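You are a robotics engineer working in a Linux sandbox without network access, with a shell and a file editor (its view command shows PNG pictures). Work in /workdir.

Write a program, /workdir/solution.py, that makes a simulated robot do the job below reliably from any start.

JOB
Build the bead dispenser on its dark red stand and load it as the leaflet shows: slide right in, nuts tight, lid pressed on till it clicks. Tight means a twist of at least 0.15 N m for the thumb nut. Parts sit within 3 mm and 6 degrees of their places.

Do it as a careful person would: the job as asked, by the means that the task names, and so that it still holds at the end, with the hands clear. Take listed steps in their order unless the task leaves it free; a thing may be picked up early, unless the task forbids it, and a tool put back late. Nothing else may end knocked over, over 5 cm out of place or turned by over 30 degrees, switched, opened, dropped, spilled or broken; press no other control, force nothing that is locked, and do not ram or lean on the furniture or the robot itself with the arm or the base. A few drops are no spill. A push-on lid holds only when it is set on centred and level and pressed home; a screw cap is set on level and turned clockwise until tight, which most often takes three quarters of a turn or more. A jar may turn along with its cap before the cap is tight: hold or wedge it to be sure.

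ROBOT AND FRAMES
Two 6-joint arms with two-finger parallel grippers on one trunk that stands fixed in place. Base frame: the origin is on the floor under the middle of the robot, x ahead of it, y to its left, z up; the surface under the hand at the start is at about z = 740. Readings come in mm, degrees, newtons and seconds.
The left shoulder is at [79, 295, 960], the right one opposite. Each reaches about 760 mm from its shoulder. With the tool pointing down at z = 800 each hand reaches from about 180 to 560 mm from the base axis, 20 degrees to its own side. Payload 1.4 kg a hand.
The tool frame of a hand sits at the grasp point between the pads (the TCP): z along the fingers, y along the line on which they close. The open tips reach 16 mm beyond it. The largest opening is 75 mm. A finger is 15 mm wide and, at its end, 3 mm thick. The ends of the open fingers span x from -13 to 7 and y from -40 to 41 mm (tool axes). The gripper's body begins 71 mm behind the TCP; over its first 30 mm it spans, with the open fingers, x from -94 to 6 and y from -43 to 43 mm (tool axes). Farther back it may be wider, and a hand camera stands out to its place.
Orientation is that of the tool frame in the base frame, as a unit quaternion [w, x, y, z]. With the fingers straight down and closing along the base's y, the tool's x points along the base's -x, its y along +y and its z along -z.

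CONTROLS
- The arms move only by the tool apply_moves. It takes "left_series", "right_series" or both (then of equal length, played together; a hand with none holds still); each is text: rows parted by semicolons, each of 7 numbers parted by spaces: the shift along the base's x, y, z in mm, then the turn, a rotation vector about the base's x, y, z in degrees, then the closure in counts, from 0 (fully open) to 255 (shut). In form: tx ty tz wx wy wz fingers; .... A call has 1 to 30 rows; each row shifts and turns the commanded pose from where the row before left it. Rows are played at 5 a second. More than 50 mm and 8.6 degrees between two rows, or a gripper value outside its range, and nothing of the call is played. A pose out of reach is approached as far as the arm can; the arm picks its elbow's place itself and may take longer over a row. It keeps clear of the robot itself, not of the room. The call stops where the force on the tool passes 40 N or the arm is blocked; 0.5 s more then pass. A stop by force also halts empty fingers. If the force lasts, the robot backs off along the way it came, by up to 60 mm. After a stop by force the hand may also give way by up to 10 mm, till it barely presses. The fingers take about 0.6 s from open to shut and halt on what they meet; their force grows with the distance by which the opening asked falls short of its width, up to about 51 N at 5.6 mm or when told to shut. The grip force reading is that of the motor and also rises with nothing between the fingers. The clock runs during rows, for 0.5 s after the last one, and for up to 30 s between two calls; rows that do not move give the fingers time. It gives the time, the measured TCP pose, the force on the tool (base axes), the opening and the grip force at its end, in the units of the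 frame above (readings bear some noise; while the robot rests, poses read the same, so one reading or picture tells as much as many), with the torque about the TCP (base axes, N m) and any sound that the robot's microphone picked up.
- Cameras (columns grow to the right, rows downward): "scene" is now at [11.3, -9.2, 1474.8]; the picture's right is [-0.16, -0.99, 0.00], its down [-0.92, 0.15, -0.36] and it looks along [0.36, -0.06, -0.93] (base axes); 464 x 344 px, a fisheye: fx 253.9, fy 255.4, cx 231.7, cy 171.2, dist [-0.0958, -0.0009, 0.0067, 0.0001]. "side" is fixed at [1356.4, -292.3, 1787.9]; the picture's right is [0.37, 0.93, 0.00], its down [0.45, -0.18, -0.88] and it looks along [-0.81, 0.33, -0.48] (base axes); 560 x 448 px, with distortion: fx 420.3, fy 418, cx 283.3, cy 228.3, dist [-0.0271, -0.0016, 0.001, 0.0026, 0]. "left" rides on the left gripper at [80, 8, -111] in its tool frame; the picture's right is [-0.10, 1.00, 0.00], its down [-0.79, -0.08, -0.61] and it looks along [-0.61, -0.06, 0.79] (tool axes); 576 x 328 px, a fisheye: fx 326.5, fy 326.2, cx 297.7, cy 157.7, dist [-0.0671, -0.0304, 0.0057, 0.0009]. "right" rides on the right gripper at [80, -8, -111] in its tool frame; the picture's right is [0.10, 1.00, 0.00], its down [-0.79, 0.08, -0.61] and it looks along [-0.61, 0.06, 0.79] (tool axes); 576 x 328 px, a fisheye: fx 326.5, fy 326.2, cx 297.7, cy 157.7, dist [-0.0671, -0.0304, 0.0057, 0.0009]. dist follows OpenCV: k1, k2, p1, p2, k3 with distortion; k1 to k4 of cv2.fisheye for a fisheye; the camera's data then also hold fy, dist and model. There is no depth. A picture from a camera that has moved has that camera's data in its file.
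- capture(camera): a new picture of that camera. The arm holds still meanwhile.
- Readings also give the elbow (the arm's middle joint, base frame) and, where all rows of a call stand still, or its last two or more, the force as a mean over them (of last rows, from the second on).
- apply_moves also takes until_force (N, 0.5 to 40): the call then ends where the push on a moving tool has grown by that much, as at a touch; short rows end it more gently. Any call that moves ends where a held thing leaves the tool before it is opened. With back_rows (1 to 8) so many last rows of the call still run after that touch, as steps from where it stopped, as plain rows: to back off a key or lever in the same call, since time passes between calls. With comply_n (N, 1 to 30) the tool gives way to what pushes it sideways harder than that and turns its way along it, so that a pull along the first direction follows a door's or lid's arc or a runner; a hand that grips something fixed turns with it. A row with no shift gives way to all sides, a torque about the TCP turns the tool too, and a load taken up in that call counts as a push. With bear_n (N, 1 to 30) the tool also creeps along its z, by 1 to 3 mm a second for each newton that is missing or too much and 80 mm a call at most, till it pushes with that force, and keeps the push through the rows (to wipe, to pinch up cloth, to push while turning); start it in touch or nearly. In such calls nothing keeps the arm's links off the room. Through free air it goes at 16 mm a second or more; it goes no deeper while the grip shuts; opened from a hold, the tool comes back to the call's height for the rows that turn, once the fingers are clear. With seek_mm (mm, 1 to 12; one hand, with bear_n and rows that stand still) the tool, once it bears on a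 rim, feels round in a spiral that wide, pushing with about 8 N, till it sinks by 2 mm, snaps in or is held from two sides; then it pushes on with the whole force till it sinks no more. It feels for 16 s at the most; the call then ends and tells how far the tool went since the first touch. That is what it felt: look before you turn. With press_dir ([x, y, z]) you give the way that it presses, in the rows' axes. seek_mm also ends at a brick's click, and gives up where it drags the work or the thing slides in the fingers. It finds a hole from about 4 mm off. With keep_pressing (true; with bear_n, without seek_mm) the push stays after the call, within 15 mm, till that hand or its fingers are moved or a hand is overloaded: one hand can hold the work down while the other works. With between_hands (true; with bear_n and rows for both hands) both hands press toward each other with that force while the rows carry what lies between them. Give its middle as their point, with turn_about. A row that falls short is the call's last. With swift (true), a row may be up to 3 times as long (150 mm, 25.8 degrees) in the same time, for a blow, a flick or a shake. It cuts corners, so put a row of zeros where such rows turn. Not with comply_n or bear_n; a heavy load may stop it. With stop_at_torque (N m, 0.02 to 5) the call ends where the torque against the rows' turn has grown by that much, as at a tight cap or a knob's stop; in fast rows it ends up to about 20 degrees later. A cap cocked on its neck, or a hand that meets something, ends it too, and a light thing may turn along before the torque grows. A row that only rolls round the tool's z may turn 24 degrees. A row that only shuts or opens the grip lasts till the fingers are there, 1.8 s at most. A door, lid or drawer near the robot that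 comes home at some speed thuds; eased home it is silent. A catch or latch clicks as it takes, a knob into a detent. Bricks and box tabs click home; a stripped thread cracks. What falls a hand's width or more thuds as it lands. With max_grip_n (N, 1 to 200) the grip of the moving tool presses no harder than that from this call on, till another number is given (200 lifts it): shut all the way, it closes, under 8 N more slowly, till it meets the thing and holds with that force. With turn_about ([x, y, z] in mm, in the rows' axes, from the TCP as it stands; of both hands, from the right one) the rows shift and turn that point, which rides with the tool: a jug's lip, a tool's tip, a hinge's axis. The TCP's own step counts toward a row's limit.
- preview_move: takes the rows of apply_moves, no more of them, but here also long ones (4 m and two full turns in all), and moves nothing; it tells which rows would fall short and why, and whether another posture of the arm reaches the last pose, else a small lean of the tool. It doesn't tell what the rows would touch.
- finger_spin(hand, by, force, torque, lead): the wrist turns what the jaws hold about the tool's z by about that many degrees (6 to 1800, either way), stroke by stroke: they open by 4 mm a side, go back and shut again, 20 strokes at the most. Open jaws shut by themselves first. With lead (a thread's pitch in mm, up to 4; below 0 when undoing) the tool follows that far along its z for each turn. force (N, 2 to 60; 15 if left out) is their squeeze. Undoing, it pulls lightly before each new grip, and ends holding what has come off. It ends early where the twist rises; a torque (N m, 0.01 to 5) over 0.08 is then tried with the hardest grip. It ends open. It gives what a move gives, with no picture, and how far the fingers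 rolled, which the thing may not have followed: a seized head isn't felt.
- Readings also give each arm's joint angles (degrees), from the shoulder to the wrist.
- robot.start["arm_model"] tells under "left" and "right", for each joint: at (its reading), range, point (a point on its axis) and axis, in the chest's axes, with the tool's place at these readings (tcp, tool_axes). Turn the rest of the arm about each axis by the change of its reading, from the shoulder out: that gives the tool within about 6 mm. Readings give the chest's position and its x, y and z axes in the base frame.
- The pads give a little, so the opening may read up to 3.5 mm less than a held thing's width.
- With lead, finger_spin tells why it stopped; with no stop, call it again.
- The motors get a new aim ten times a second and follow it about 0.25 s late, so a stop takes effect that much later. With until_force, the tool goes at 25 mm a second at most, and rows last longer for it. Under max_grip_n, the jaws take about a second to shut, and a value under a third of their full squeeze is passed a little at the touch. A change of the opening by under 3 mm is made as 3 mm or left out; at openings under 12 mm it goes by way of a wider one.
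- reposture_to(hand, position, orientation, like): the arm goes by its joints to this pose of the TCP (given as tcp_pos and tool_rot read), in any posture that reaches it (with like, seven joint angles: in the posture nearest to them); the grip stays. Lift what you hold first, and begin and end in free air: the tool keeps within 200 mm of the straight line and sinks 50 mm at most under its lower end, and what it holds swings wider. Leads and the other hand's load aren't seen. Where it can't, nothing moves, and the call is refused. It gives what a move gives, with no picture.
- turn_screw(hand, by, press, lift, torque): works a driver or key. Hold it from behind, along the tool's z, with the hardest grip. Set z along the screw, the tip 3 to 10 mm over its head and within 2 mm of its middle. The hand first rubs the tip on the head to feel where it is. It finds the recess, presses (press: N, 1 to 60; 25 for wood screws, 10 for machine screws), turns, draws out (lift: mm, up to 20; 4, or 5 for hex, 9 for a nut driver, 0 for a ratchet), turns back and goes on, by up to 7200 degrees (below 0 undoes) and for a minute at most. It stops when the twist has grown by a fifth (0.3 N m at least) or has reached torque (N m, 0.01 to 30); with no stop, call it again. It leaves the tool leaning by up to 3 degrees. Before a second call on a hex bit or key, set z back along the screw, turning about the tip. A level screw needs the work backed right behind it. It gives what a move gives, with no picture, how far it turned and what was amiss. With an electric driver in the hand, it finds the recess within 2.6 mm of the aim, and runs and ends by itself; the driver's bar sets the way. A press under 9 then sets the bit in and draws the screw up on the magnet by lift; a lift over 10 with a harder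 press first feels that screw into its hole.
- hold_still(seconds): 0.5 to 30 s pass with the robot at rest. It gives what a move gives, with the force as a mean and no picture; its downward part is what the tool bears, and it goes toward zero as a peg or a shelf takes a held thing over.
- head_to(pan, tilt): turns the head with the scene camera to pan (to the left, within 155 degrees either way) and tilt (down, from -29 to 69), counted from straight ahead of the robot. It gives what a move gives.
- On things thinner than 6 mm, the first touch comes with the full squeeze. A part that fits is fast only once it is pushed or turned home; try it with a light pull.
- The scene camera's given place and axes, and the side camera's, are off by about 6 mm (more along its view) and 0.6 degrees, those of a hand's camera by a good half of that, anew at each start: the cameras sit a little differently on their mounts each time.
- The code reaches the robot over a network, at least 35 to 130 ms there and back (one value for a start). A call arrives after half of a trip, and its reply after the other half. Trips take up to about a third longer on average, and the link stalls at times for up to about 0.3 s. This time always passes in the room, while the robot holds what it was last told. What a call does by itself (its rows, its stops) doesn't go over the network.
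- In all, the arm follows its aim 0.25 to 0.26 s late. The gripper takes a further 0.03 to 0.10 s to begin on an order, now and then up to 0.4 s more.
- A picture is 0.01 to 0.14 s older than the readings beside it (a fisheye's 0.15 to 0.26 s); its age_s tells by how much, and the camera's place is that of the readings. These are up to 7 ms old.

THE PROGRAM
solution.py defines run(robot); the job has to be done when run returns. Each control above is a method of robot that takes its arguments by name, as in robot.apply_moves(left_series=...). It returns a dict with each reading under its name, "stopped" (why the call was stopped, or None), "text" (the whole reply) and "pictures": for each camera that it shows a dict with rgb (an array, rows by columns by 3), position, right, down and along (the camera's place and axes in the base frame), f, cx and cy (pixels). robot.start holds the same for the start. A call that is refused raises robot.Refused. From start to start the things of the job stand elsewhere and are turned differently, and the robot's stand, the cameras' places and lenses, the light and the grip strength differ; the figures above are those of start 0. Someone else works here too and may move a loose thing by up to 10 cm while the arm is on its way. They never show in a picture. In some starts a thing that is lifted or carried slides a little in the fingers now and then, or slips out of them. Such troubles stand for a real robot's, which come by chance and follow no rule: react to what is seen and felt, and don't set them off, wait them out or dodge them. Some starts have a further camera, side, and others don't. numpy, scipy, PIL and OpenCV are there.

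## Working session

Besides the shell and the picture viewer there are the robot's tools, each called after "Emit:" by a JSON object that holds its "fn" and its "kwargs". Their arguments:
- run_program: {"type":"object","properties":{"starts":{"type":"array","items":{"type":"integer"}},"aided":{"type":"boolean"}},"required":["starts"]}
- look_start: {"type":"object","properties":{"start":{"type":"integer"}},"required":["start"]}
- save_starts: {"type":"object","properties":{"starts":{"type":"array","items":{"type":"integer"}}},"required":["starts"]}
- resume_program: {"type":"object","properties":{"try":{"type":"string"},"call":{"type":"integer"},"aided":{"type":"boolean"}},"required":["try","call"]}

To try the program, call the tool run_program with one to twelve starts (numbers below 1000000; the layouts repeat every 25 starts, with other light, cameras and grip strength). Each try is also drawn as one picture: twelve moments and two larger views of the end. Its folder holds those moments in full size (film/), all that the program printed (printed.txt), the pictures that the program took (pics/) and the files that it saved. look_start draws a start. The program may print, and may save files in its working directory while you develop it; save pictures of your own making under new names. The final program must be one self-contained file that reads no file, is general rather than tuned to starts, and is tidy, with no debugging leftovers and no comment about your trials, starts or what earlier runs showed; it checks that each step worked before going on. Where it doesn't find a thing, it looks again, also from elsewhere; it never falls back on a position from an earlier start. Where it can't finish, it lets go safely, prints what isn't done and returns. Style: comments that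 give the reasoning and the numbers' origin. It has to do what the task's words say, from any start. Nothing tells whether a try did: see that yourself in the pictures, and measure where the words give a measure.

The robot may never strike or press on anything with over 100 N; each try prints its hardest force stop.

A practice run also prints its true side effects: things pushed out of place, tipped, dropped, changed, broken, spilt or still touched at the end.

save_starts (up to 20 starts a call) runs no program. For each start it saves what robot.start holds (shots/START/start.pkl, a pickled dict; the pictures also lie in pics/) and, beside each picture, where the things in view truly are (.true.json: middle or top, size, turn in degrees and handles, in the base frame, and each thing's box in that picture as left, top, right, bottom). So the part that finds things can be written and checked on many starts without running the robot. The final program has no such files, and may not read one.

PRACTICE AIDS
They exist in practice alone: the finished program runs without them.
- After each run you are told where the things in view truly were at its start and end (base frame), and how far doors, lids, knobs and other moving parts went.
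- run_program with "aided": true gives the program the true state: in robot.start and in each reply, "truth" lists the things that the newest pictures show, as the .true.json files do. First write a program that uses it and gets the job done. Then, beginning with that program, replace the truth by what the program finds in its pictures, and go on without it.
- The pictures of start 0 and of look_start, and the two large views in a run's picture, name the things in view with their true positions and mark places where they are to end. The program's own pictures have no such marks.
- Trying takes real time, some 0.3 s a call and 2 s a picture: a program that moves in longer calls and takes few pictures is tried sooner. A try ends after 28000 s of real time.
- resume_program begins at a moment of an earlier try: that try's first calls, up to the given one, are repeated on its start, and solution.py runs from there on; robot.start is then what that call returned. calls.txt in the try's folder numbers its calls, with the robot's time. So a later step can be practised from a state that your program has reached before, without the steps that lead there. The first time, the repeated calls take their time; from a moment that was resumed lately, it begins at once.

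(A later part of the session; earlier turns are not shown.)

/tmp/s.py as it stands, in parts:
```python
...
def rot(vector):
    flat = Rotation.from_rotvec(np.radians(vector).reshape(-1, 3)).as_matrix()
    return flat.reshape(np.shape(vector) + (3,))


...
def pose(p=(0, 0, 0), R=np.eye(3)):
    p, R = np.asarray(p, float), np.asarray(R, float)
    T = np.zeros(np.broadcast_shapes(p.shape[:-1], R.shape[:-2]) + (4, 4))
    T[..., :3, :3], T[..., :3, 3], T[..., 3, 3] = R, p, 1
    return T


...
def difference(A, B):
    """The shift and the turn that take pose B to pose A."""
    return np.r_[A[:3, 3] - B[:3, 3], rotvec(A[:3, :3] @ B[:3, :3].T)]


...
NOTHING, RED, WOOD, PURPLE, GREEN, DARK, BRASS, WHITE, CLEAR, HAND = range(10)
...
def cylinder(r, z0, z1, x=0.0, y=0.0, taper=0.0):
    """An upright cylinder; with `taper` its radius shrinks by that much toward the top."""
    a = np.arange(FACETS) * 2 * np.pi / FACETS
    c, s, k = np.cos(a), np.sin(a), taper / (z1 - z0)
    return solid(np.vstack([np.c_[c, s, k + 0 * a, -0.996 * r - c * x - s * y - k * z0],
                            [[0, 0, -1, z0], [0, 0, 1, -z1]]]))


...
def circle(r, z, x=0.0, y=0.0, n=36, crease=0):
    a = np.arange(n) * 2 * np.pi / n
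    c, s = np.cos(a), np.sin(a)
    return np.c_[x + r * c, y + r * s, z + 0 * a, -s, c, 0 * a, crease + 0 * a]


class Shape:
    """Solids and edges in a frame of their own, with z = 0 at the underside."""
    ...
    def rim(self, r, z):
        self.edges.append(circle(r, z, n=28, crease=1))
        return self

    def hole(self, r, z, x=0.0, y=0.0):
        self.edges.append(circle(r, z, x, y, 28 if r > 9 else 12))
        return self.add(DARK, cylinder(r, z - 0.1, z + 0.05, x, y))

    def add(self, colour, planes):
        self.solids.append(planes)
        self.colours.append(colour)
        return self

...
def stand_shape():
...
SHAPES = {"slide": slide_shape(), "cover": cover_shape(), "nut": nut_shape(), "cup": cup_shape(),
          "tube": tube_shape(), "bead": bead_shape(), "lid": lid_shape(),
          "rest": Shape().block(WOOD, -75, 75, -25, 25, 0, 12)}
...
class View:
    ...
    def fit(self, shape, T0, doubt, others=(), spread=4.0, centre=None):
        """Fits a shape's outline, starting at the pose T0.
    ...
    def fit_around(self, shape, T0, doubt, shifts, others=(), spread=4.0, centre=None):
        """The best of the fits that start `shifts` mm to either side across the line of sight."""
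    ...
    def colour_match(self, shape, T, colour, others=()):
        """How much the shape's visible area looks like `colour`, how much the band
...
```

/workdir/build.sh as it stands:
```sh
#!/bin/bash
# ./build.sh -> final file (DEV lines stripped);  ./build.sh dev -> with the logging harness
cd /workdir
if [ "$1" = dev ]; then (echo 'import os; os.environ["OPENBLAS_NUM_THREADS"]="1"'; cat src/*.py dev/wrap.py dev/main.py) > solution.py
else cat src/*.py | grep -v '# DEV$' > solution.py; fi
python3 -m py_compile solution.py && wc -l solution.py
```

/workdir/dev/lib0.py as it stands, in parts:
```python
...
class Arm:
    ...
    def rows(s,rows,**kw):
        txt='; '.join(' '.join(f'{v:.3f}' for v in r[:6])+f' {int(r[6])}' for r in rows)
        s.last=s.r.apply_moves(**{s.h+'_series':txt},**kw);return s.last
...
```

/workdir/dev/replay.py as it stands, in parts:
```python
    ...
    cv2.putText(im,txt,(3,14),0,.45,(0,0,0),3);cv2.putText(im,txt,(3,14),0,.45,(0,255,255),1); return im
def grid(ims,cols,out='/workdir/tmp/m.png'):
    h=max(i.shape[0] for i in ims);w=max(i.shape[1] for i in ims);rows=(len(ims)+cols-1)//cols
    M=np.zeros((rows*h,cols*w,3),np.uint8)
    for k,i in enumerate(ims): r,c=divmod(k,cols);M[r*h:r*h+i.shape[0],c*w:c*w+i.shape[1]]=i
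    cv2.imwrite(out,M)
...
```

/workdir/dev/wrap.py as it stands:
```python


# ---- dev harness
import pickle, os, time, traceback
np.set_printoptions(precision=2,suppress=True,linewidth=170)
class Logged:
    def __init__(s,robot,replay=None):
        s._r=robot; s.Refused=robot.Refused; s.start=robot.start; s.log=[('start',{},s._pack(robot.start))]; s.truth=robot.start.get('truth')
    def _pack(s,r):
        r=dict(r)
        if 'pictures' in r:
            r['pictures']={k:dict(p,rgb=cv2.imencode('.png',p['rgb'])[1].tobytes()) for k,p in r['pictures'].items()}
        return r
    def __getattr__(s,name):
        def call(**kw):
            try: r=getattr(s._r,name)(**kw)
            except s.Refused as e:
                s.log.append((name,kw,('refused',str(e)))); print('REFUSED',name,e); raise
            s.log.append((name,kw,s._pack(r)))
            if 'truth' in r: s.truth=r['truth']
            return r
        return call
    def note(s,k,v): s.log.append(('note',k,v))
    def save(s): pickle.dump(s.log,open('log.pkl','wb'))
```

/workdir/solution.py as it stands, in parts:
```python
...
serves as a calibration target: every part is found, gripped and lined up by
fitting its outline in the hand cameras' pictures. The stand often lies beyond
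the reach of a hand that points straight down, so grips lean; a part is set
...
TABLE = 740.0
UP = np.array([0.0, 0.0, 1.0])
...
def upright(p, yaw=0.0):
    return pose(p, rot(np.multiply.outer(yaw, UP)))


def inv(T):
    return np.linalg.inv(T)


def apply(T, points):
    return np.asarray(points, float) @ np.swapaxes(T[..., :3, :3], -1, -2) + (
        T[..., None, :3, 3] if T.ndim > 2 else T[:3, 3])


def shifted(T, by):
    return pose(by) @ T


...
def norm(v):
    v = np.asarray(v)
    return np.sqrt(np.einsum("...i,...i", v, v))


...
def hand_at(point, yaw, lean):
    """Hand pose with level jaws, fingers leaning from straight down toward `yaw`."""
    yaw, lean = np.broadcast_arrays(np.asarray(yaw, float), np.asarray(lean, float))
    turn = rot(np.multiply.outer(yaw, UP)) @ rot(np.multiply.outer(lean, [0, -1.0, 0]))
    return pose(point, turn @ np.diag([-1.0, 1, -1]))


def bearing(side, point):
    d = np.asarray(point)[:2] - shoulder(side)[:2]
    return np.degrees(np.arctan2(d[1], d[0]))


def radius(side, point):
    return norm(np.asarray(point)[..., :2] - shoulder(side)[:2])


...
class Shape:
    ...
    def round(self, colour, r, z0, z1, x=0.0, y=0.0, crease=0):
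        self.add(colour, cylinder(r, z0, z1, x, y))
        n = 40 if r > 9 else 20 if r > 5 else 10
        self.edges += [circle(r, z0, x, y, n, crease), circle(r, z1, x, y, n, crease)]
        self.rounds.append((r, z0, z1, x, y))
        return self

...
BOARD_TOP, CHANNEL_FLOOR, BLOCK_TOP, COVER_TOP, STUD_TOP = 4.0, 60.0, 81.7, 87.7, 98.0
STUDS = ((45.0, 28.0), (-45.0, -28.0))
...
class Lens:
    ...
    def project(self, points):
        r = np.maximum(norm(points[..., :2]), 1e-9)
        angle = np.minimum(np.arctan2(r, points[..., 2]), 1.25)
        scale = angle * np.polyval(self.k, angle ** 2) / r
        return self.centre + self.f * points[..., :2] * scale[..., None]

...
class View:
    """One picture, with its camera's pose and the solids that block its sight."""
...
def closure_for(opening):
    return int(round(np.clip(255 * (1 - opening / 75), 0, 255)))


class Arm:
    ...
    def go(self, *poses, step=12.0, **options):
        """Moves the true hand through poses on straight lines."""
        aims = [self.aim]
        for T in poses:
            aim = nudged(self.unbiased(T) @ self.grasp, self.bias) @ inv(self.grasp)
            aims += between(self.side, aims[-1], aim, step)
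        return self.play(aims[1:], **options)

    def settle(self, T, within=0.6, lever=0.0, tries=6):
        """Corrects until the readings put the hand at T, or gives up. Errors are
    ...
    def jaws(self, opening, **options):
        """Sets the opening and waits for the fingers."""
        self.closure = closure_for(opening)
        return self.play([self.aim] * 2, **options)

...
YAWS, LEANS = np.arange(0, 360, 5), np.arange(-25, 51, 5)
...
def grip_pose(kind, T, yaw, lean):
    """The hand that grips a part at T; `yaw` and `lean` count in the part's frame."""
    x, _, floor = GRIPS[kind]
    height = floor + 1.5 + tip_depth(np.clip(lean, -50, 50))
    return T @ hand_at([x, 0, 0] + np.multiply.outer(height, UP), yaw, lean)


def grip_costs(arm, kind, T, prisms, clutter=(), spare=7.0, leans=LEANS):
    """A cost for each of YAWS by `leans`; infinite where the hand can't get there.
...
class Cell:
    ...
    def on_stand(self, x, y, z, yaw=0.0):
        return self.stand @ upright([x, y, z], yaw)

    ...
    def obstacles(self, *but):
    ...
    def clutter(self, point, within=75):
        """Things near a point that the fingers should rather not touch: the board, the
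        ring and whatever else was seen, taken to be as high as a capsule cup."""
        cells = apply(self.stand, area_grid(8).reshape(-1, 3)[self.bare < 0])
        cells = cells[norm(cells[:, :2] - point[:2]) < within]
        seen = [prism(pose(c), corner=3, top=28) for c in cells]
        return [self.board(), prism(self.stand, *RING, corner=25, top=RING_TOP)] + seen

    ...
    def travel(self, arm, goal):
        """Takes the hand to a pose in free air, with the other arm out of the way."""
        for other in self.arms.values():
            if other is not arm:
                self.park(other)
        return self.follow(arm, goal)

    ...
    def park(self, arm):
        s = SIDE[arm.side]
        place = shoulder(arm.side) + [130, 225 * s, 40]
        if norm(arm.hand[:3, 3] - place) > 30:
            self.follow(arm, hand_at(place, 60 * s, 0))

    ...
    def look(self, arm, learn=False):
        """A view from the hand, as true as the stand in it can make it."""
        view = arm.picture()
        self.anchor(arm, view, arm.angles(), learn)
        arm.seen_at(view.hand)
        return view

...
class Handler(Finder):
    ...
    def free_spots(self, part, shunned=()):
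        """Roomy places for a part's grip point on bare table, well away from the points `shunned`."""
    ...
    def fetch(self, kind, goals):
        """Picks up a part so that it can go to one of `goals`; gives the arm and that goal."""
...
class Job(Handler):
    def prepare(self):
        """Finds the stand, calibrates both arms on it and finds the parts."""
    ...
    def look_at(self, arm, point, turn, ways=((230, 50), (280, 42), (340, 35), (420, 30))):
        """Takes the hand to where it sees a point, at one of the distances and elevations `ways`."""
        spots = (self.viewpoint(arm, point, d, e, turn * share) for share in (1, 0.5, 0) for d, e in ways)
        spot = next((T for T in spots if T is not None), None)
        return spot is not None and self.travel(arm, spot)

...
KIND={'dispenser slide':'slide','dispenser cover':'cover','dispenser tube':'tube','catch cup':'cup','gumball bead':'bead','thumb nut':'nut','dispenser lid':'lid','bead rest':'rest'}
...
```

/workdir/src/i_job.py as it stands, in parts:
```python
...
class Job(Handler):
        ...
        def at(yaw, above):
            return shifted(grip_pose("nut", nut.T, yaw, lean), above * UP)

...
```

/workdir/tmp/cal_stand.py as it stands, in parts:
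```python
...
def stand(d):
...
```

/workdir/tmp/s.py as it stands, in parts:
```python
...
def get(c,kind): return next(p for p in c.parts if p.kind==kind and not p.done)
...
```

```bash
cd /workdir; cat > dev/nutdrops.py <<'E'

def _nuts(robot):
    job=Job(robot); job.prepare(); rng=np.random.default_rng(int(job.stand[0,3]*1000)); data=[]
    def tru():
        robot.capture(camera='scene'); r=robot.hold_still(seconds=.5)
        return [t for t in r['truth'] if KIND.get(t['name'])=='nut']
    robot.head_to(pan=0,tilt=60)
    for a in job.arms.values(): job.park(a)
    arm,goal=job.fetch('nut',[job.on_stand(*STUDS[0],COVER_TOP)]); part=arm.held
    other=next(p for p in job.parts if p.kind=='nut' and p is not part)
    ts=tru(); t=min(ts,key=lambda t:norm(np.subtract(t['centre'],other.T[:3,3]))); off=(other.T[:3,3]-t['centre'])*[1,1,0]; print('off',off)
    if norm(off)>25: off=np.zeros(3)
    spots=[s for s,_ in zip(job.free_spots(part),range(10)) if radius(arm.side,s)<430]
    for it in range(10):
        s=spots[rng.integers(min(2,len(spots)))]
        H=hand_at(s+rng.uniform(70,150)*UP,bearing(arm.side,s)+rng.uniform(-50,50),rng.uniform(-15,40)); job.travel(arm,H)
        arm.held=None; arm.grasp=np.eye(4); arm.jaws(40); robot.hold_still(seconds=5); job.park(arm)
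        ts=[t for t in tru() if norm((np.subtract(t['centre'],other.T[:3,3]))[:2])>25]
        print('DROP',s.round(),[(t['centre'],t['tilt'],t['yaw']) for t in ts])
        if not ts: break
        t=ts[0]; p=np.array(t['centre'])+off; part.T=upright([*p[:2],TABLE])
        arm=min(job.arms.values(),key=lambda a:radius(a.side,p)); views=[]; arm.closure=255
        for turn,d,e in ((-45,200,35),(45,200,35),(0,190,55),(0,210,25),(0,300,55)):
            if job.look_at(arm,p,turn,((d,e),(d+40,e),(d+100,e-5))):
                v=job.look(arm); views.append(dict(way=(turn,d,e),picture=robot.log[-1][2]['pictures'][arm.side],T=v.T,hand=v.hand,opening=v.opening))
        data.append(dict(truth=t,p=p,views=views,stand=job.stand,parts=[(q.kind,q.T) for q in job.parts if q is not part]))
        pickle.dump(data,open('nuts.pkl','wb'))
        for tries in range(3):
            c=np.array([grip_costs(a,'nut',part.T,job.obstacles(part),job.clutter(p)) for a in job.arms.values()])+rng.uniform(0,1,(2,72,1))
            k,i,j=np.unravel_index(c.argmin(),c.shape); arm=list(job.arms.values())[k]; G=grip_pose('nut',part.T,YAWS[i],LEANS[j])
            arm.closure=closure_for(44); job.travel(arm,shifted(G,40*UP)); job.look(arm); arm.go(G); arm.settle(G); arm.jaws(0,max_grip_n=200); arm.go(shifted(G,50*UP))
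            if arm.opening>8: break
        else: break
        spots=[s for s,_ in zip(job.free_spots(part),range(10)) if radius(arm.side,s)<430] or spots
_run=_nuts
E
./build.sh dev; cat dev/nutdrops.py >> solution.py; python3 -m py_compile solution.py
```

```text
2219 solution.py
```

Emit:
{"fn": "run_program", "kwargs": {"starts": [1,4,8,12,17,19], "aided": true}}

```text
start 1: the program ran to its end; ended at 449 s after 226 calls; force stops 0; side effects: dispenser nut is still touched; picture: runs/029_start1/film.png
truly, at the start (base frame, mm): dispenser slide middle [447.0, 426.0, 759.0], turned -155.0 degrees; dispenser cover middle [350.0, 213.0, 750.0], turned 173.0 degrees; dispenser tube middle [323.0, 119.0, 781.0], turned 13.0 degrees; catch cup middle [350.0, 33.0, 749.0], turned -7.0 degrees; gumball bead middle [546.0, 98.0, 762.0], turned -117.0 degrees; gumball bead middle [489.0, -46.0, 750.0], turned 75.0 degrees; gumball bead middle [538.0, -101.0, 750.0], turned -156.0 degrees; thumb nut middle [464.0, 340.0, 747.0], turned -29.0 degrees; dispenser lid middle [665.0, 137.0, 746.0], turned 61.0 degrees; capsule cup middle [535.0, -248.0, 754.0], turned -90.0 degrees; puffy flower charm middle [595.0, -335.0, 746.0], turned -60.0 degrees; puffy heart charm middle [605.0, -400.0, 746.0], turned -85.0 degrees; puffy butterfly charm middle [601.0, -460.0, 746.0], turned -78.0 degrees; capsule cup middle [615.0, -250.0, 754.0], turned -90.0 degrees; capsule cup middle [580.0, -175.0, 754.0], turned -90.0 degrees; bead rest middle [521.0, 51.0, 747.0], turned -96.0 degrees
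truly, at the end (base frame, mm): dispenser slide middle [447.0, 426.0, 759.0], turned -155.0 degrees; dispenser cover middle [350.0, 213.0, 750.0], turned 173.0 degrees; dispenser tube middle [323.0, 119.0, 781.0], turned 13.0 degrees; catch cup middle [350.0, 33.0, 749.0], turned -7.0 degrees; gumball bead middle [546.0, 97.0, 762.0], turned -117.0 degrees; gumball bead middle [489.0, -46.0, 750.0], turned 75.0 degrees; gumball bead middle [538.0, -101.0, 750.0], turned -156.0 degrees; thumb nut middle [189.0, 522.0, 1002.0], turned -118.0 degrees; dispenser lid middle [665.0, 137.0, 746.0], turned 61.0 degrees; bead rest middle [522.0, 48.0, 747.0], turned -96.0 degrees; capsule cup middle [580.0, -175.0, 754.0], turned -90.0 degrees; capsule cup middle [535.0, -248.0, 754.0], turned -90.0 degrees; capsule cup middle [615.0, -250.0, 754.0], turned -90.0 degrees; dispenser leaflet middle [811.0, 103.0, 873.0], turned -91.0 degrees; puffy flower charm middle [595.0, -335.0, 746.0], turned -60.0 degrees; puffy heart charm middle [605.0, -400.0, 746.0], turned -85.0 degrees

start 4: the program ran to its end; ended at 528 s after 255 calls; force stops 0; side effects: dispenser nut is still touched; picture: runs/029_start4/film.png
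truly, at the start (base frame, mm): dispenser slide middle [635.0, -22.0, 759.0], turned -44.0 degrees; dispenser cover middle [604.0, -315.0, 750.0], turned 48.0 degrees; dispenser tube middle [463.0, -453.0, 781.0], turned 51.0 degrees; catch cup middle [517.0, -81.0, 749.0], turned 80.0 degrees; gumball bead middle [413.0, -192.0, 750.0], turned 17.0 degrees; gumball bead middle [281.0, -278.0, 750.0], turned -95.0 degrees; gumball bead middle [311.0, -331.0, 762.0], turned -63.0 degrees; thumb nut middle [578.0, -147.0, 747.0], turned 32.0 degrees; thumb nut middle [643.0, -218.0, 747.0], turned -30.0 degrees; dispenser lid middle [522.0, -397.0, 746.0], turned -128.0 degrees; bead rest middle [331.0, -316.0, 747.0], turned -134.0 degrees; capsule cup middle [251.0, -569.0, 754.0], turned -135.0 degrees; capsule cup middle [168.0, -589.0, 754.0], turned -135.0 degrees; dispenser leaflet middle [606.0, -540.0, 873.0], turned -135.0 degrees; capsule cup middle [223.0, -647.0, 754.0], turned -135.0 degrees
truly, at the end (base frame, mm): dispenser slide middle [635.0, -22.0, 759.0], turned -44.0 degrees; dispenser cover middle [604.0, -315.0, 750.0], turned 48.0 degrees; dispenser tube middle [463.0, -453.0, 781.0], turned 51.0 degrees; catch cup middle [517.0, -81.0, 749.0], turned 80.0 degrees; gumball bead middle [413.0, -192.0, 750.0], turned 17.0 degrees; gumball bead middle [281.0, -278.0, 750.0], turned -95.0 degrees; gumball bead middle [311.0, -331.0, 762.0], turned -63.0 degrees; thumb nut middle [370.0, -107.0, 797.0], turned -70.0 degrees; thumb nut middle [643.0, -218.0, 747.0], turned -30.0 degrees; dispenser lid middle [522.0, -397.0, 746.0], turned -128.0 degrees; bead rest middle [331.0, -316.0, 747.0], turned -134.0 degrees

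start 8: the program ran to its end; ended at 379 s after 194 calls; force stops 0; side effects: dispenser nut on the floor; picture: runs/029_start8/film.png
truly, at the start (base frame, mm): dispenser slide middle [129.0, 524.0, 759.0], turned 173.0 degrees; dispenser cover middle [177.0, 650.0, 750.0], turned 146.0 degrees; dispenser tube middle [573.0, 166.0, 781.0], turned 178.0 degrees; catch cup middle [689.0, 303.0, 749.0], turned -8.0 degrees; gumball bead middle [333.0, 437.0, 754.0], turned -18.0 degrees; gumball bead middle [410.0, 225.0, 750.0], turned 8.0 degrees; gumball bead middle [524.0, 242.0, 764.0], turned -45.0 degrees; thumb nut middle [210.0, 339.0, 747.0], turned 149.0 degrees; thumb nut middle [295.0, 528.0, 747.0], turned -50.0 degrees; dispenser lid middle [596.0, 316.0, 746.0], turned 99.0 degrees; bead rest middle [489.0, 277.0, 747.0], turned -45.0 degrees
truly, at the end (base frame, mm): dispenser slide middle [129.0, 524.0, 759.0], turned 173.0 degrees; dispenser cover middle [177.0, 650.0, 750.0], turned 146.0 degrees; dispenser tube middle [573.0, 166.0, 781.0], turned 178.0 degrees; catch cup middle [689.0, 303.0, 749.0], turned -8.0 degrees; thumb nut middle [210.0, 339.0, 747.0], turned 149.0 degrees; thumb nut middle [244.0, -108.0, 7.0], turned -35.0 degrees; dispenser lid middle [596.0, 316.0, 746.0], turned 99.0 degrees; finished sample tray middle [434.0, 774.0, 782.0], turned 135.0 degrees

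start 12: the program ran to its end; ended at 529 s after 246 calls; force stops 0; side effects: dispenser nut is still touched; picture: runs/029_start12/film.png
truly, at the start (base frame, mm): dispenser slide middle [356.0, 352.0, 759.0], turned -95.0 degrees; dispenser cover middle [546.0, 367.0, 750.0], turned -93.0 degrees; dispenser tube middle [602.0, -13.0, 781.0], turned 174.0 degrees; catch cup middle [589.0, -117.0, 749.0], turned 169.0 degrees; gumball bead middle [507.0, 33.0, 750.0], turned 19.0 degrees; gumball bead middle [358.0, -74.0, 750.0], turned 10.0 degrees; gumball bead middle [397.0, -117.0, 750.0], turned 141.0 degrees; thumb nut middle [339.0, 161.0, 747.0], turned -45.0 degrees; thumb nut middle [499.0, 244.0, 747.0], turned -101.0 degrees; dispenser lid middle [530.0, 1.0, 746.0], turned -158.0 degrees; capsule cup middle [485.0, -348.0, 754.0], turned -90.0 degrees; puffy flower charm middle [545.0, -434.0, 746.0], turned -60.0 degrees; bead rest middle [423.0, -46.0, 747.0], turned -83.0 degrees; capsule cup middle [530.0, -275.0, 754.0], turned -90.0 degrees; capsule cup middle [565.0, -350.0, 754.0], turned -90.0 degrees; puffy heart charm middle [555.0, -500.0, 746.0], turned -85.0 degrees
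truly, at the end (base frame, mm): dispenser slide middle [356.0, 352.0, 759.0], turned -95.0 degrees; dispenser cover middle [546.0, 367.0, 750.0], turned -93.0 degrees; dispenser tube middle [602.0, -13.0, 781.0], turned 174.0 degrees; catch cup middle [589.0, -117.0, 749.0], turned 169.0 degrees; gumball bead middle [507.0, 33.0, 750.0], turned 19.0 degrees; gumball bead middle [358.0, -74.0, 750.0], turned 10.0 degrees; gumball bead middle [397.0, -117.0, 750.0], turned 141.0 degrees; thumb nut middle [339.0, 161.0, 747.0], turned -45.0 degrees; thumb nut middle [359.0, -11.0, 794.0], turned 77.0 degrees; dispenser lid middle [530.0, 1.0, 746.0], turned -158.0 degrees; bead rest middle [423.0, -46.0, 747.0], turned -83.0 degrees; capsule cup middle [530.0, -275.0, 754.0], turned -90.0 degrees; capsule cup middle [485.0, -348.0, 754.0], turned -90.0 degrees; dispenser leaflet middle [755.0, 2.0, 873.0], turned -87.0 degrees; capsule cup middle [565.0, -350.0, 754.0], turned -90.0 degrees

start 17: the program ran to its end; ended at 211 s after 112 calls; force stops 0; side effects: none; picture: runs/029_start17/film.png
truly, at the start (base frame, mm): dispenser slide middle [443.0, -5.0, 759.0], turned -41.0 degrees; dispenser cover middle [622.0, -198.0, 750.0], turned -134.0 degrees; dispenser tube middle [312.0, -568.0, 781.0], turned -179.0 degrees; catch cup middle [429.0, -471.0, 749.0], turned 89.0 degrees; gumball bead middle [291.0, -412.0, 762.0], turned 145.0 degrees; gumball bead middle [224.0, -370.0, 750.0], turned 89.0 degrees; gumball bead middle [149.0, -507.0, 750.0], turned -72.0 degrees; thumb nut middle [406.0, -145.0, 747.0], turned -140.0 degrees; thumb nut middle [555.0, -362.0, 747.0], turned 136.0 degrees; dispenser lid middle [264.0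, -503.0, 746.0], turned -145.0 degrees; bead rest middle [226.0, -445.0, 747.0], turned -135.0 degrees; dispenser leaflet middle [494.0, -642.0, 873.0], turned -139.0 degrees
truly, at the end (base frame, mm): dispenser slide middle [443.0, -5.0, 759.0], turned -41.0 degrees; dispenser cover middle [622.0, -198.0, 750.0], turned -134.0 degrees; dispenser tube middle [312.0, -568.0, 781.0], turned -179.0 degrees; catch cup middle [429.0, -471.0, 749.0], turned 89.0 degrees; gumball bead middle [291.0, -412.0, 762.0], turned 145.0 degrees; gumball bead middle [224.0, -370.0, 750.0], turned 89.0 degrees; gumball bead middle [149.0, -507.0, 750.0], turned -72.0 degrees; thumb nut middle [376.0, -176.0, 747.0], turned -104.0 degrees; thumb nut middle [555.0, -362.0, 747.0], turned 136.0 degrees; dispenser lid middle [264.0, -503.0, 746.0], turned -145.0 degrees; bead rest middle [226.0, -445.0, 747.0], turned -135.0 degrees

start 19: the program ran to its end; ended at 529 s after 252 calls; force stops 0; side effects: dispenser nut is still touched; picture: runs/029_start19/film.png
truly, at the start (base frame, mm): dispenser slide middle [440.0, 292.0, 759.0], turned 90.0 degrees; dispenser cover middle [582.0, 359.0, 750.0], turned -156.0 degrees; dispenser tube middle [636.0, -110.0, 781.0], turned 0.0 degrees; catch cup middle [656.0, -37.0, 749.0], turned -134.0 degrees; gumball bead middle [506.0, 43.0, 750.0], turned -57.0 degrees; gumball bead middle [421.0, -26.0, 750.0], turned -123.0 degrees; gumball bead middle [399.0, -121.0, 750.0], turned -173.0 degrees; thumb nut middle [393.0, 174.0, 747.0], turned -90.0 degrees; thumb nut middle [587.0, 250.0, 747.0], turned 103.0 degrees; dispenser lid middle [550.0, -45.0, 746.0], turned -157.0 degrees; capsule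 cup middle [535.0, -348.0, 754.0], turned -90.0 degrees; puffy flower charm middle [594.0, -435.0, 746.0], turned -60.0 degrees; bead rest middle [475.0, -55.0, 747.0], turned -90.0 degrees; capsule cup middle [580.0, -275.0, 754.0], turned -90.0 degrees; puffy heart charm middle [605.0, -500.0, 746.0], turned -85.0 degrees; capsule cup middle [615.0, -350.0, 754.0], turned -90.0 degrees
truly, at the end (base frame, mm): dispenser slide middle [440.0, 292.0, 759.0], turned 90.0 degrees; dispenser cover middle [582.0, 359.0, 750.0], turned -156.0 degrees; dispenser tube middle [636.0, -110.0, 781.0], turned 0.0 degrees; catch cup middle [656.0, -37.0, 749.0], turned -134.0 degrees; gumball bead middle [506.0, 43.0, 750.0], turned -57.0 degrees; gumball bead middle [415.0, 1.0, 750.0], turned 25.0 degrees; gumball bead middle [373.0, -122.0, 750.0], turned -15.0 degrees; thumb nut middle [341.0, 93.0, 795.0], turned 96.0 degrees; dispenser lid middle [550.0, -45.0, 746.0], turned -157.0 degrees; bead rest middle [475.0, -55.0, 747.0], turned -90.0 degrees; capsule cup middle [580.0, -275.0, 754.0], turned -90.0 degrees
```

```bash
cd /workdir; grep -h -E "DROP|^off|Error|Trace" runs/029_*/out.txt | cut -c1-150
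```

```text
off [-4.02 -7.52 -0.  ] #61
DROP [425.  74. 740.] [([403.0, 117.0, 747.0], 180, 77.0)] #67
DROP [425.  74. 740.] [([493.0, 116.0, 752.0], 139, 19.0)] #90
DROP [425.  74. 740.] [([479.0, 53.0, 750.0], 90, 60.0)] #117
DROP [425.  74. 740.] [([426.0, 118.0, 747.0], 0, -31.0)] #141
DROP [425.  74. 740.] [([356.0, 99.0, 747.0], 0, 80.0)] #160
DROP [425.  74. 740.] [([468.0, 3.0, 750.0], 90, 13.0)] #182
off [ 4.49 10.07 -0.  ] #53
DROP [306.  16. 740.] [([383.0, -23.0, 747.0], 180, -156.0)] #59
DROP [306.  16. 740.] [([312.0, 47.0, 750.0], 90, -21.0)] #84
DROP [267. -48. 740.] [([253.0, -114.0, 750.0], 90, -11.0)] #104
DROP [306.  16. 740.] [([301.0, 15.0, 750.0], 90, -5.0)] #117
DROP [306.  16. 740.] [([255.0, -26.0, 750.0], 90, 40.0)] #137
DROP [306.  16. 740.] [([219.0, -2.0, 750.0], 90, 8.0)] #154
DROP [306.  16. 740.] [([294.0, -25.0, 747.0], 180, -47.0)] #173
DROP [306.  16. 740.] [([312.0, -173.0, 747.0], 0, -147.0)] #195
DROP [306.  16. 740.] [([313.0, -32.0, 747.0], 180, -131.0)] #214
DROP [306.  16. 740.] [([363.0, -13.0, 747.0], 180, 77.0)] #231
off [ 8.32  1.27 -0.  ] #52
DROP [376. -97. 740.] [([304.0, -105.0, 749.0], 52, -109.0)] #58
DROP [376. -97. 740.] [([379.0, -95.0, 747.0], 0, -102.0)] #78
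off [ 1.45  7.19 -0.  ] #61
DROP [359.  66. 740.] [([264.0, 70.0, 750.0], 90, -89.0)] #67
DROP [312. -71. 740.] [([307.0, -149.0, 750.0], 90, -47.0)] #87
DROP [328.   1. 740.] [([255.0, 46.0, 747.0], 180, 31.0)] #106
DROP [359.  66. 740.] [([412.0, -111.0, 747.0], 0, 103.0)] #122
DROP [328.   1. 740.] [([272.0, -91.0, 747.0], 180, -167.0)] #143
DROP [328.   1. 740.] [([324.0, -6.0, 747.0], 180, -163.0)] #160
DROP [312. -71. 740.] [([329.0, -37.0, 747.0], 0, -2.0)] #179
DROP [312. -71. 740.] [([307.0, -75.0, 747.0], 0, 15.0)] #198
DROP [312. -71. 740.] [([405.0, -34.0, 747.0], 180, 136.0)] #216
DROP [359.  66. 740.] [([343.0, 90.0, 747.0], 0, 106.0)] #240
off [13.13 -1.93 -0.  ] #49
DROP [ 349. -123.  740.] [([345.0, -148.0, 750.0], 90, 125.0)] #55
DROP [383. -55. 740.] [([358.0, -127.0, 750.0], 90, -107.0)] #73
DROP [383. -55. 740.] [([333.0, -101.0, 749.0], 52, -164.0)] #91
DROP [383. -55. 740.] [([365.0, 47.0, 749.0], 52, 104.0)] #109
DROP [ 349. -123.  740.] [([338.0, -120.0, 749.0], 52, 65.0)] #135
DROP [383. -55. 740.] [([368.0, -35.0, 750.0], 90, -57.0)] #153
DROP [383. -55. 740.] [([450.0, -44.0, 749.0], 52, 69.0)] #176
DROP [383. -55. 740.] [([379.0, -44.0, 747.0], 0, -61.0)] #199
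DROP [ 349. -123.  740.] [([387.0, -125.0, 750.0], 90, -92.0)] #221
DROP [ 349. -123.  740.] [([369.0, -107.0, 750.0], 90, -65.0)] #241
off [ 1.47  6.98 -0.  ] #50
DROP [398. 103. 740.] [([429.0, 121.0, 747.0], 180, 15.0)] #56
DROP [398. 103. 740.] [([353.0, 136.0, 747.0], 180, -66.0)] #78
DROP [398. 103. 740.] [([398.0, 95.0, 747.0], 180, -155.0)] #96
DROP [398. 103. 740.] [([492.0, -90.0, 747.0], 180, 106.0)] #118
DROP [398. 103. 740.] [([342.0, 25.0, 747.0], 180, 6.0)] #143
DROP [398. 103. 740.] [([244.0, -108.0, 7.0], 180, -35.0)] #164
```

```bash
cd /workdir; ./build.sh dev; cat > dev/nutclass.py <<'E'
import os; os.environ["OPENBLAS_NUM_THREADS"]="1"
import sys,types,pickle,glob,numpy as np,cv2,time
np.set_printoptions(precision=2,suppress=True,linewidth=200)
exec(open('/workdir/solution.py').read())
def load():
    D=[]
    for f in sorted(glob.glob('/workdir/runs/029_*/nuts.pkl')):
        for d in pickle.load(open(f,'rb')):
            if d['truth']['centre'][2]<700: continue
            for v in d['views']:
                pic=dict(v['picture'],rgb=cv2.imdecode(np.frombuffer(v['picture']['rgb'],np.uint8),1)); v['rgb']=pic['rgb']
                v['pic']=pic
            D.append(d)
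    return D
def mk(v): return View(v['pic'],v['T'],v['hand'],v['opening'])
E
cat > /tmp/t.py <<'E'
exec(open('/workdir/dev/nutclass.py').read())
D=load(); print(len(D)); rows=[]
for d in D[:40:2]:
    row=[]
    for v in d['views']:
        V=mk(v); u=V.lens.project(apply(inv(V.T),d['p'])).round().astype(int)
        im=cv2.getRectSubPix(v['rgb'],(64,64),tuple(map(float,u)))[::-1,::-1,::-1]; im=cv2.resize(im,None,fx=2.2,fy=2.2,interpolation=cv2.INTER_CUBIC)
        cv2.putText(im,str(d['truth']['tilt']),(2,12),0,.45,(0,255,255)); row.append(im)
    while len(row)<5: row.append(np.zeros((141,141,3),np.uint8))
    rows.append(np.hstack(row))
cv2.imwrite('/workdir/tmp/m.png',np.hstack([np.vstack(rows[:10]),np.vstack(rows[10:20])]))
E
python3 /tmp/t.py
```

```text
2219 solution.py
43
```

View /workdir/tmp/m.png

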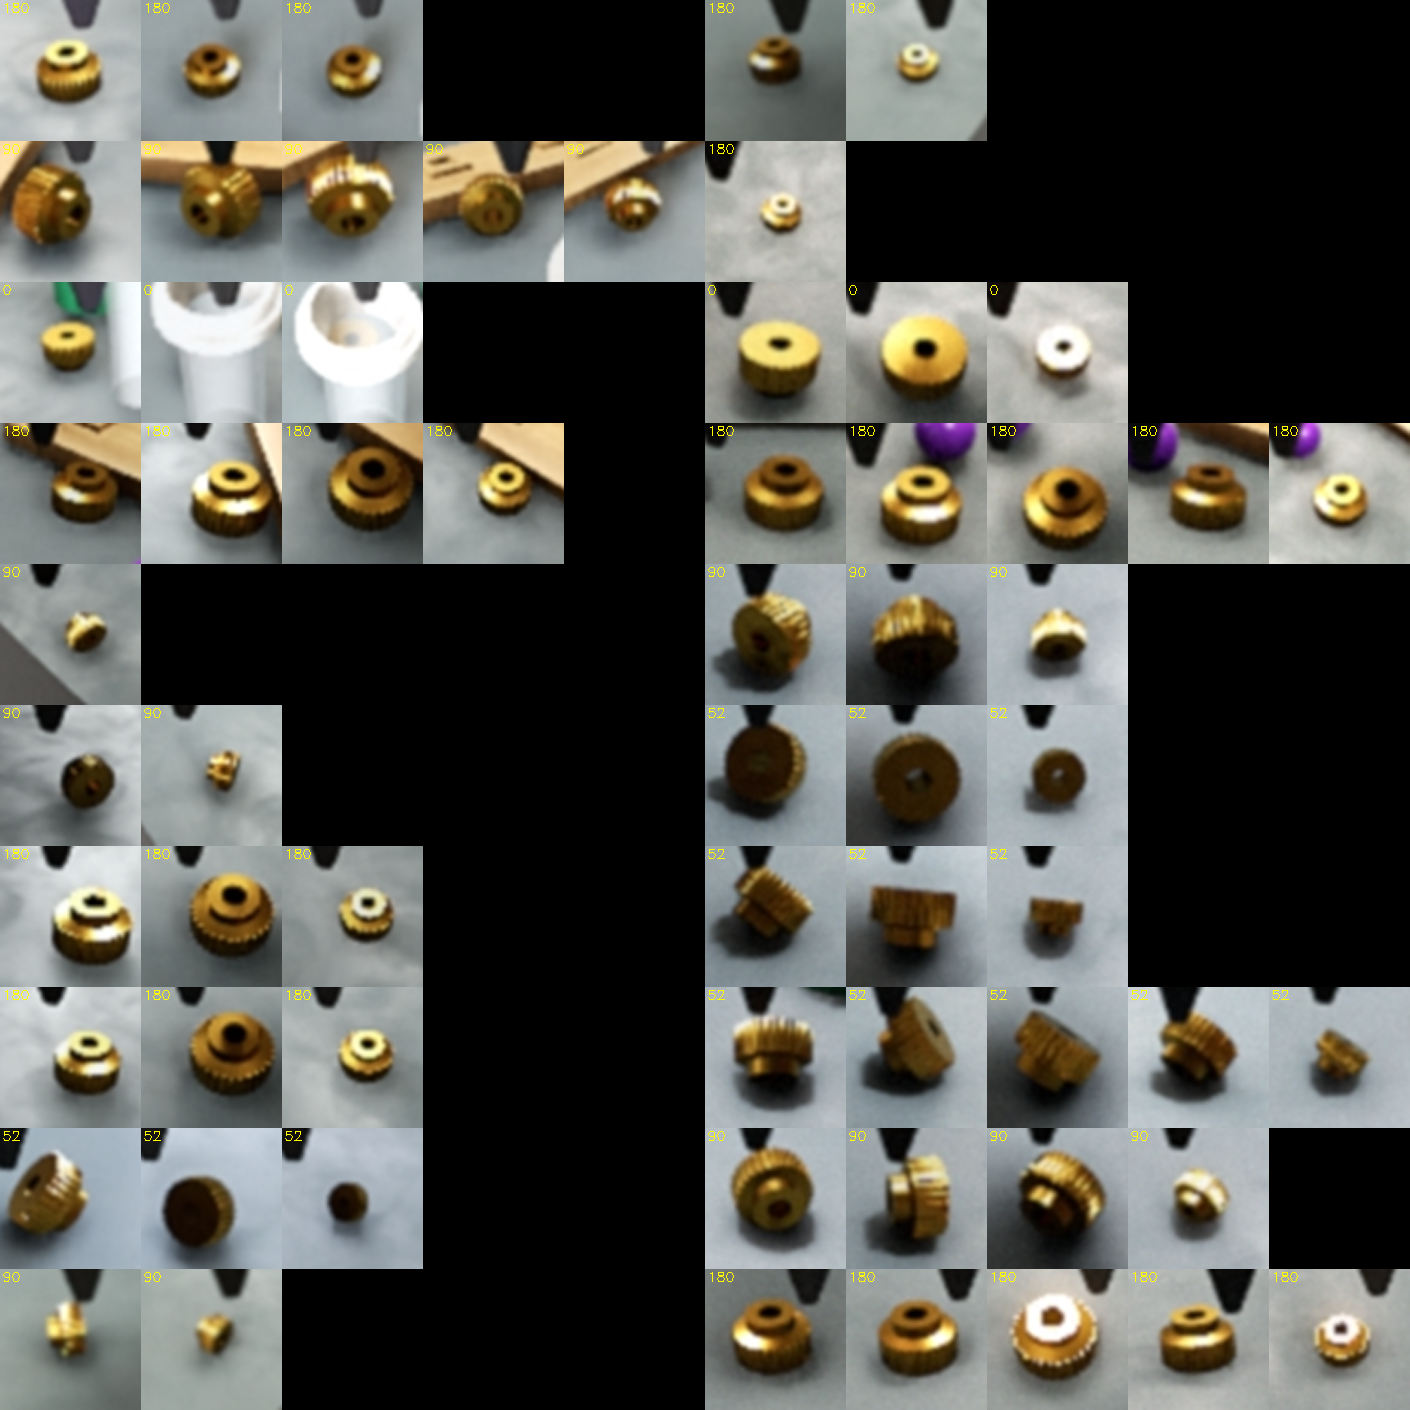

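```bash
cd /workdir; cat >> dev/nutclass.py <<'E'
def nshape(zb=3.5,zk=6.3,rc=6.95,rb=6.95,crease=1,rk=10.75):
    s=Shape().round(BRASS,rk,zk,13.9).round(BRASS,rb,0,zb).hole(3.13,13.9).rim(rk-.01,13.9).hole(3.13,0.04)
    s.add(BRASS,cylinder(rc,zb,zk,taper=rc-rk))
    if crease: s.rim(rb-.01,0)
    if crease>1: s.rim(rk-.01,zk)
    return s
def rested(shape,T,level):
    return shifted(T,(level-apply(T,np.vstack(shape.edges)[:,:3])[:,2].min())*UP)
def hyps(shape,p,level,step=30):
    return [(t,y,rested(shape,upright(p,y)@pose(R=rot([0,t,0]))@pose(-7*UP),level)) for t,ys in ((0,[0]),(180,[0]),(52,range(0,360,step)),(90,range(0,360,step))) for y in ys]
def oth(d): return [(stand_shape(),d['stand'])]+[(SHAPES[k],T) for k,T in d['parts']]
E
cat > /tmp/t.py <<'E'
exec(open('/workdir/dev/nutclass.py').read())
D=[d for d in load() if d['truth']['tilt']==180]
S=[]
sh=nshape()
for d in D:
    for v in d['views']:
        V=mk(v)
        if norm(V.T[:3,3]-d['p'])>235: continue
        T=hyps(sh,d['p'],740)[1][2]; f=V.fit_around(sh,T,[3,3,3,.3,.3,.01],(-4,0,4),[],5.5)
        if f.score>.4: S.append((V,f.T))
print(len(S))
def ev(**k):
    s=nshape(**k); r=[V.fit(s,T,[2,2,2,.3,.3,.01],[],2) for V,T in S]; return round(np.mean([f.score for f in r]),3),round(np.mean([f.score*f.count for f in r]),1),round(np.mean([f.T[2,3] for f in r]),1)
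for zb in (2.5,3,3.5,4,4.5): print(zb,[ev(zb=zb,zk=zk) for zk in (5,5.5,6,6.5,7)])
print([ev(rb=r,rc=r) for r in (6.4,6.7,7,7.3)]); print([ev(crease=c) for c in (0,1,2)]); print([ev(rk=r) for r in (10.5,10.75,11)])
E
python3 /tmp/t.py
```

```text
25
2.5 [(np.float64(0.687), np.float64(69.0), np.float64(754.4)), (np.float64(0.687), np.float64(69.2), np.float64(754.5)), (np.float64(0.688), np.float64(67.7), np.float64(754.6)), (np.float64(0.671), np.float64(66.6), np.float64(754.7)), (np.float64(0.658), np.float64(65.7), np.float64(754.7))]
3 [(np.float64(0.687), np.float64(69.0), np.float64(754.4)), (np.float64(0.687), np.float64(69.2), np.float64(754.5)), (np.float64(0.688), np.float64(67.7), np.float64(754.6)), (np.float64(0.67), np.float64(66.6), np.float64(754.7)), (np.float64(0.657), np.float64(65.5), np.float64(754.7))]
3.5 [(np.float64(0.687), np.float64(69.0), np.float64(754.4)), (np.float64(0.687), np.float64(69.0), np.float64(754.5)), (np.float64(0.688), np.float64(67.7), np.float64(754.6)), (np.float64(0.67), np.float64(66.7), np.float64(754.7)), (np.float64(0.657), np.float64(65.5), np.float64(754.7))]
4 [(np.float64(0.687), np.float64(69.0), np.float64(754.4)), (np.float64(0.687), np.float64(69.2), np.float64(754.5)), (np.float64(0.688), np.float64(67.8), np.float64(754.6)), (np.float64(0.671), np.float64(66.8), np.float64(754.7)), (np.float64(0.657), np.float64(65.6), np.float64(754.7))]
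4.5 [(np.float64(0.687), np.float64(69.0), np.float64(754.4)), (np.float64(0.687), np.float64(69.0), np.float64(754.5)), (np.float64(0.688), np.float64(67.7), np.float64(754.6)), (np.float64(0.671), np.float64(66.7), np.float64(754.7)), (np.float64(0.658), np.float64(65.6), np.float64(754.7))]
[(np.float64(0.612), np.float64(60.9), np.float64(755.3)), (np.float64(0.659), np.float64(65.1), np.float64(755.0)), (np.float64(0.678), np.float64(66.8), np.float64(754.6)), (np.float64(0.675), np.float64(66.2), np.float64(754.3))]
[(np.float64(0.689), np.float64(52.1), np.float64(754.8)), (np.float64(0.679), np.float64(67.0), np.float64(754.7)), (np.float64(0.649), np.float64(77.5), np.float64(754.7))]
[(np.float64(0.653), np.float64(64.8), np.float64(755.2)), (np.float64(0.679), np.float64(67.0), np.float64(754.7)), (np.float64(0.674), np.float64(66.3), np.float64(753.9))]
```

```bash
cd /workdir; cat > /tmp/t.py <<'E'
exec(open('/workdir/dev/nutclass.py').read())
sh=Shape().round(BRASS,10.75,5.45,13.9).round(BRASS,6.95,0,5.45).hole(3.13,13.9).rim(10.74,13.9).hole(3.13,0.04).rim(6.94,0)
D=load(); out=[]; part=int(sys.argv[1]); rng=np.random.default_rng(0)
for n,d in enumerate(D):
    if n%2!=part: continue
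    Vs=[mk(v) for v in d['views']]; O=oth(d); R=[]
    for t,y,T in hyps(sh,d['p'],740):
        r=[]
        for V in Vs:
            f=V.fit_around(sh,T,[3,3,1.5,1,1,.01 if t in(0,180) else 8],(-3,3),O,4)
            a,b,c=V.colour_match(sh,f.T,BRASS,O)
            bore=[]
            for z in (13.9,0):
                dark=V.at(V.looks[DARK],apply(f.T,np.vstack([[0,0,z],circle(5.2,z,n=12)[:,:3]]))); bore.append(dark[0]-np.median(dark[1:]))
            r.append((f.score,f.count,a,b,c,*bore,*difference(f.T,T),norm(V.T[:3,3]-d['p'])))
        R.append(r)
    out.append((n,d['truth'],[v['way'] for v in d['views']],[(t,y) for t,y,_ in hyps(sh,d['p'],740)],np.array(R)))
pickle.dump(out,open(f'/tmp/nc{part}.pkl','wb'))
E
time (python3 /tmp/t.py 0 & python3 /tmp/t.py 1; wait)
cat > /tmp/t2.py <<'E'
import pickle,numpy as np
np.set_printoptions(precision=2,suppress=True,linewidth=200)
O=sorted(pickle.load(open('/tmp/nc0.pkl','rb'))+pickle.load(open('/tmp/nc1.pkl','rb')),key=lambda o:(o[1]['tilt'],o[0]))
for n,t,ways,H,R in O:
    if not len(ways): print(n,t['tilt'],'no views'); continue
    s=R[...,0].mean(1); H=np.array(H); k=s.argmax()
    print(n,t['tilt'],t['yaw'],R[0,:,-1].round(),'best',H[k],'OK' if H[k,0]==t['tilt'] else 'BAD',np.array([s[H[:,0]==c].max() for c in (0,180,52,90)]),'bore',R[0,:,5].mean().round(2),R[1,:,6].mean().round(2))
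E
python3 /tmp/t2.py
```

```text
3 0 -31.0 [242. 201. 189. 298.] best [0 0] OK [0.54 0.35 0.39 0.4 ] bore 1.67 0.12
4 0 80.0 [301. 290. 300.] best [0 0] OK [0.24 0.13 0.19 0.18] bore 0.53 0.09
13 0 -147.0 [202. 228. 301.] best [0 0] OK [0.73 0.39 0.5  0.5 ] bore 2.77 -0.13
17 0 -102.0 [201. 199. 189. 299.] best [90 60] BAD [0. 0. 0. 0.] bore -0.0 -0.0
21 0 103.0 [202. 201. 229. 211. 300.] best [0 0] OK [0.69 0.4  0.41 0.47] bore 2.3 0.16
24 0 -2.0 [202. 190. 301.] best [0 0] OK [0.68 0.45 0.49 0.45] bore 2.72 0.03
25 0 15.0 [202. 230. 400.] best [0 0] OK [0.68 0.44 0.54 0.46] bore 2.24 0.11
27 0 106.0 [202. 189. 298.] best [0 0] OK [0.67 0.56 0.49 0.47] bore 2.24 0.05
35 0 -61.0 [201. 199. 190. 211. 301.] best [0 0] OK [0.65 0.44 0.49 0.45] bore 2.47 0.5
16 52 -109.0 [203. 230. 400.] best [ 52 180] OK [0.47 0.51 0.65 0.48] bore 0.07 0.43
30 52 -164.0 [202. 188. 298.] best [ 52 240] OK [0.46 0.4  0.61 0.45] bore -0.42 0.03
31 52 104.0 [202. 200. 191. 298.] best [52 30] OK [0.31 0.35 0.62 0.39] bore 0.01 -0.05
32 52 65.0 [201. 189. 299.] best [52 30] OK [0.34 0.36 0.61 0.38] bore 0.15 0.09
34 52 69.0 [201. 199. 190. 212. 300.] best [52  0] OK [0.33 0.34 0.51 0.4 ] bore 0.44 -0.11
2 90 60.0 [202. 199. 190. 251. 297.] best [ 90 330] OK [0.39 0.36 0.47 0.54] bore 0.46 0.53
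5 90 13.0 [201. 238. 190. 210. 300.] best [ 90 270] OK [0.4  0.37 0.45 0.52] bore 0.12 0.25
7 90 -21.0 [199. 190. 298.] best [90 60] OK [0.36 0.36 0.49 0.62] bore 0.36 0.25
8 90 -11.0 [402.] best [90 30] OK [0.42 0.32 0.52 0.53] bore 0.03 0.09
9 90 -5.0 [199. 191. 300.] best [ 90 270] OK [0.38 0.34 0.49 0.63] bore -0.03 -0.12
10 90 40.0 [303. 399.] best [ 90 300] OK [0.43 0.43 0.52 0.6 ] bore 0.11 -0.32
11 90 8.0 [404.] best [ 52 180] BAD [0.53 0.39 0.58 0.55] bore 0.03 -0.24
18 90 -89.0 [301. 400.] best [ 90 180] OK [0.35 0.35 0.44 0.59] bore -0.21 -0.14
19 90 -47.0 [202. 230. 401.] best [ 90 240] OK [0.46 0.44 0.5  0.62] bore -0.18 -0.35
28 90 125.0 [201. 189. 299.] best [ 90 210] OK [0.43 0.44 0.48 0.63] bore -0.2 -0.31
29 90 -107.0 [201. 189. 299.] best [90  0] OK [0.39 0.39 0.41 0.51] bore 0.67 0.75
33 90 -57.0 [202. 199. 190. 211. 301.] best [90 30] OK [0.45 0.36 0.51 0.57] bore 0.51 0.28
36 90 -92.0 [199. 200. 188. 299.] best [90  0] OK [0.37 0.38 0.47 0.55] bore 0.51 -0.21
37 90 -65.0 [200. 200. 189. 299.] best [ 90 210] OK [0.42 0.41 0.48 0.66] bore -0.49 -0.22
1 139 19.0 [304. 199. 228. 211. 299.] best [ 52 150] BAD [0.39 0.38 0.46 0.41] bore 0.66 0.1
0 180 77.0 [243. 290. 300.] best [180   0] OK [0.54 0.68 0.57 0.54] bore 0.08 2.12
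6 180 -156.0 [242. 202. 189. 299.] best [180   0] OK [0.44 0.68 0.49 0.44] bore 0.33 2.41
12 180 -47.0 [202. 190. 300.] best [180   0] OK [0.52 0.71 0.55 0.44] bore -0.96 3.03
14 180 -131.0 [243. 189. 300.] best [180   0] OK [0.49 0.71 0.54 0.5 ] bore 0.25 2.63
15 180 77.0 [201. 189. 300.] best [180   0] OK [0.55 0.7  0.56 0.47] bore -0.29 2.66
20 180 31.0 [300. 400.] best [180   0] OK [0.5  0.69 0.52 0.49] bore 0.12 0.91
22 180 -167.0 [402.] best [180   0] OK [0.61 0.7  0.58 0.61] bore -0.15 0.88
23 180 -163.0 [202. 190. 299.] best [180   0] OK [0.52 0.57 0.5  0.46] bore 0.0 1.47
26 180 136.0 [198. 200. 190. 212. 300.] best [180   0] OK [0.4  0.69 0.47 0.41] bore 0.23 2.31
38 180 15.0 [201. 200. 189. 210. 299.] best [180   0] OK [0.48 0.68 0.48 0.45] bore 0.45 1.99
39 180 -66.0 [201. 189. 300.] best [180   0] OK [0.48 0.64 0.51 0.45] bore -0.24 1.85
40 180 -155.0 [201. 201. 190. 298.] best [180   0] OK [0.47 0.67 0.49 0.48] bore 0.35 1.99
41 180 106.0 [201. 197. 190. 210. 299.] best [52 30] BAD [0.16 0.18 0.25 0.24] bore 0.01 -0.0
42 180 6.0 [202. 190. 298.] best [180   0] OK [0.46 0.67 0.5  0.49] bore 0.92 2.56
real	1m56.751s
user	3m42.224s
sys	0m0.909s
```

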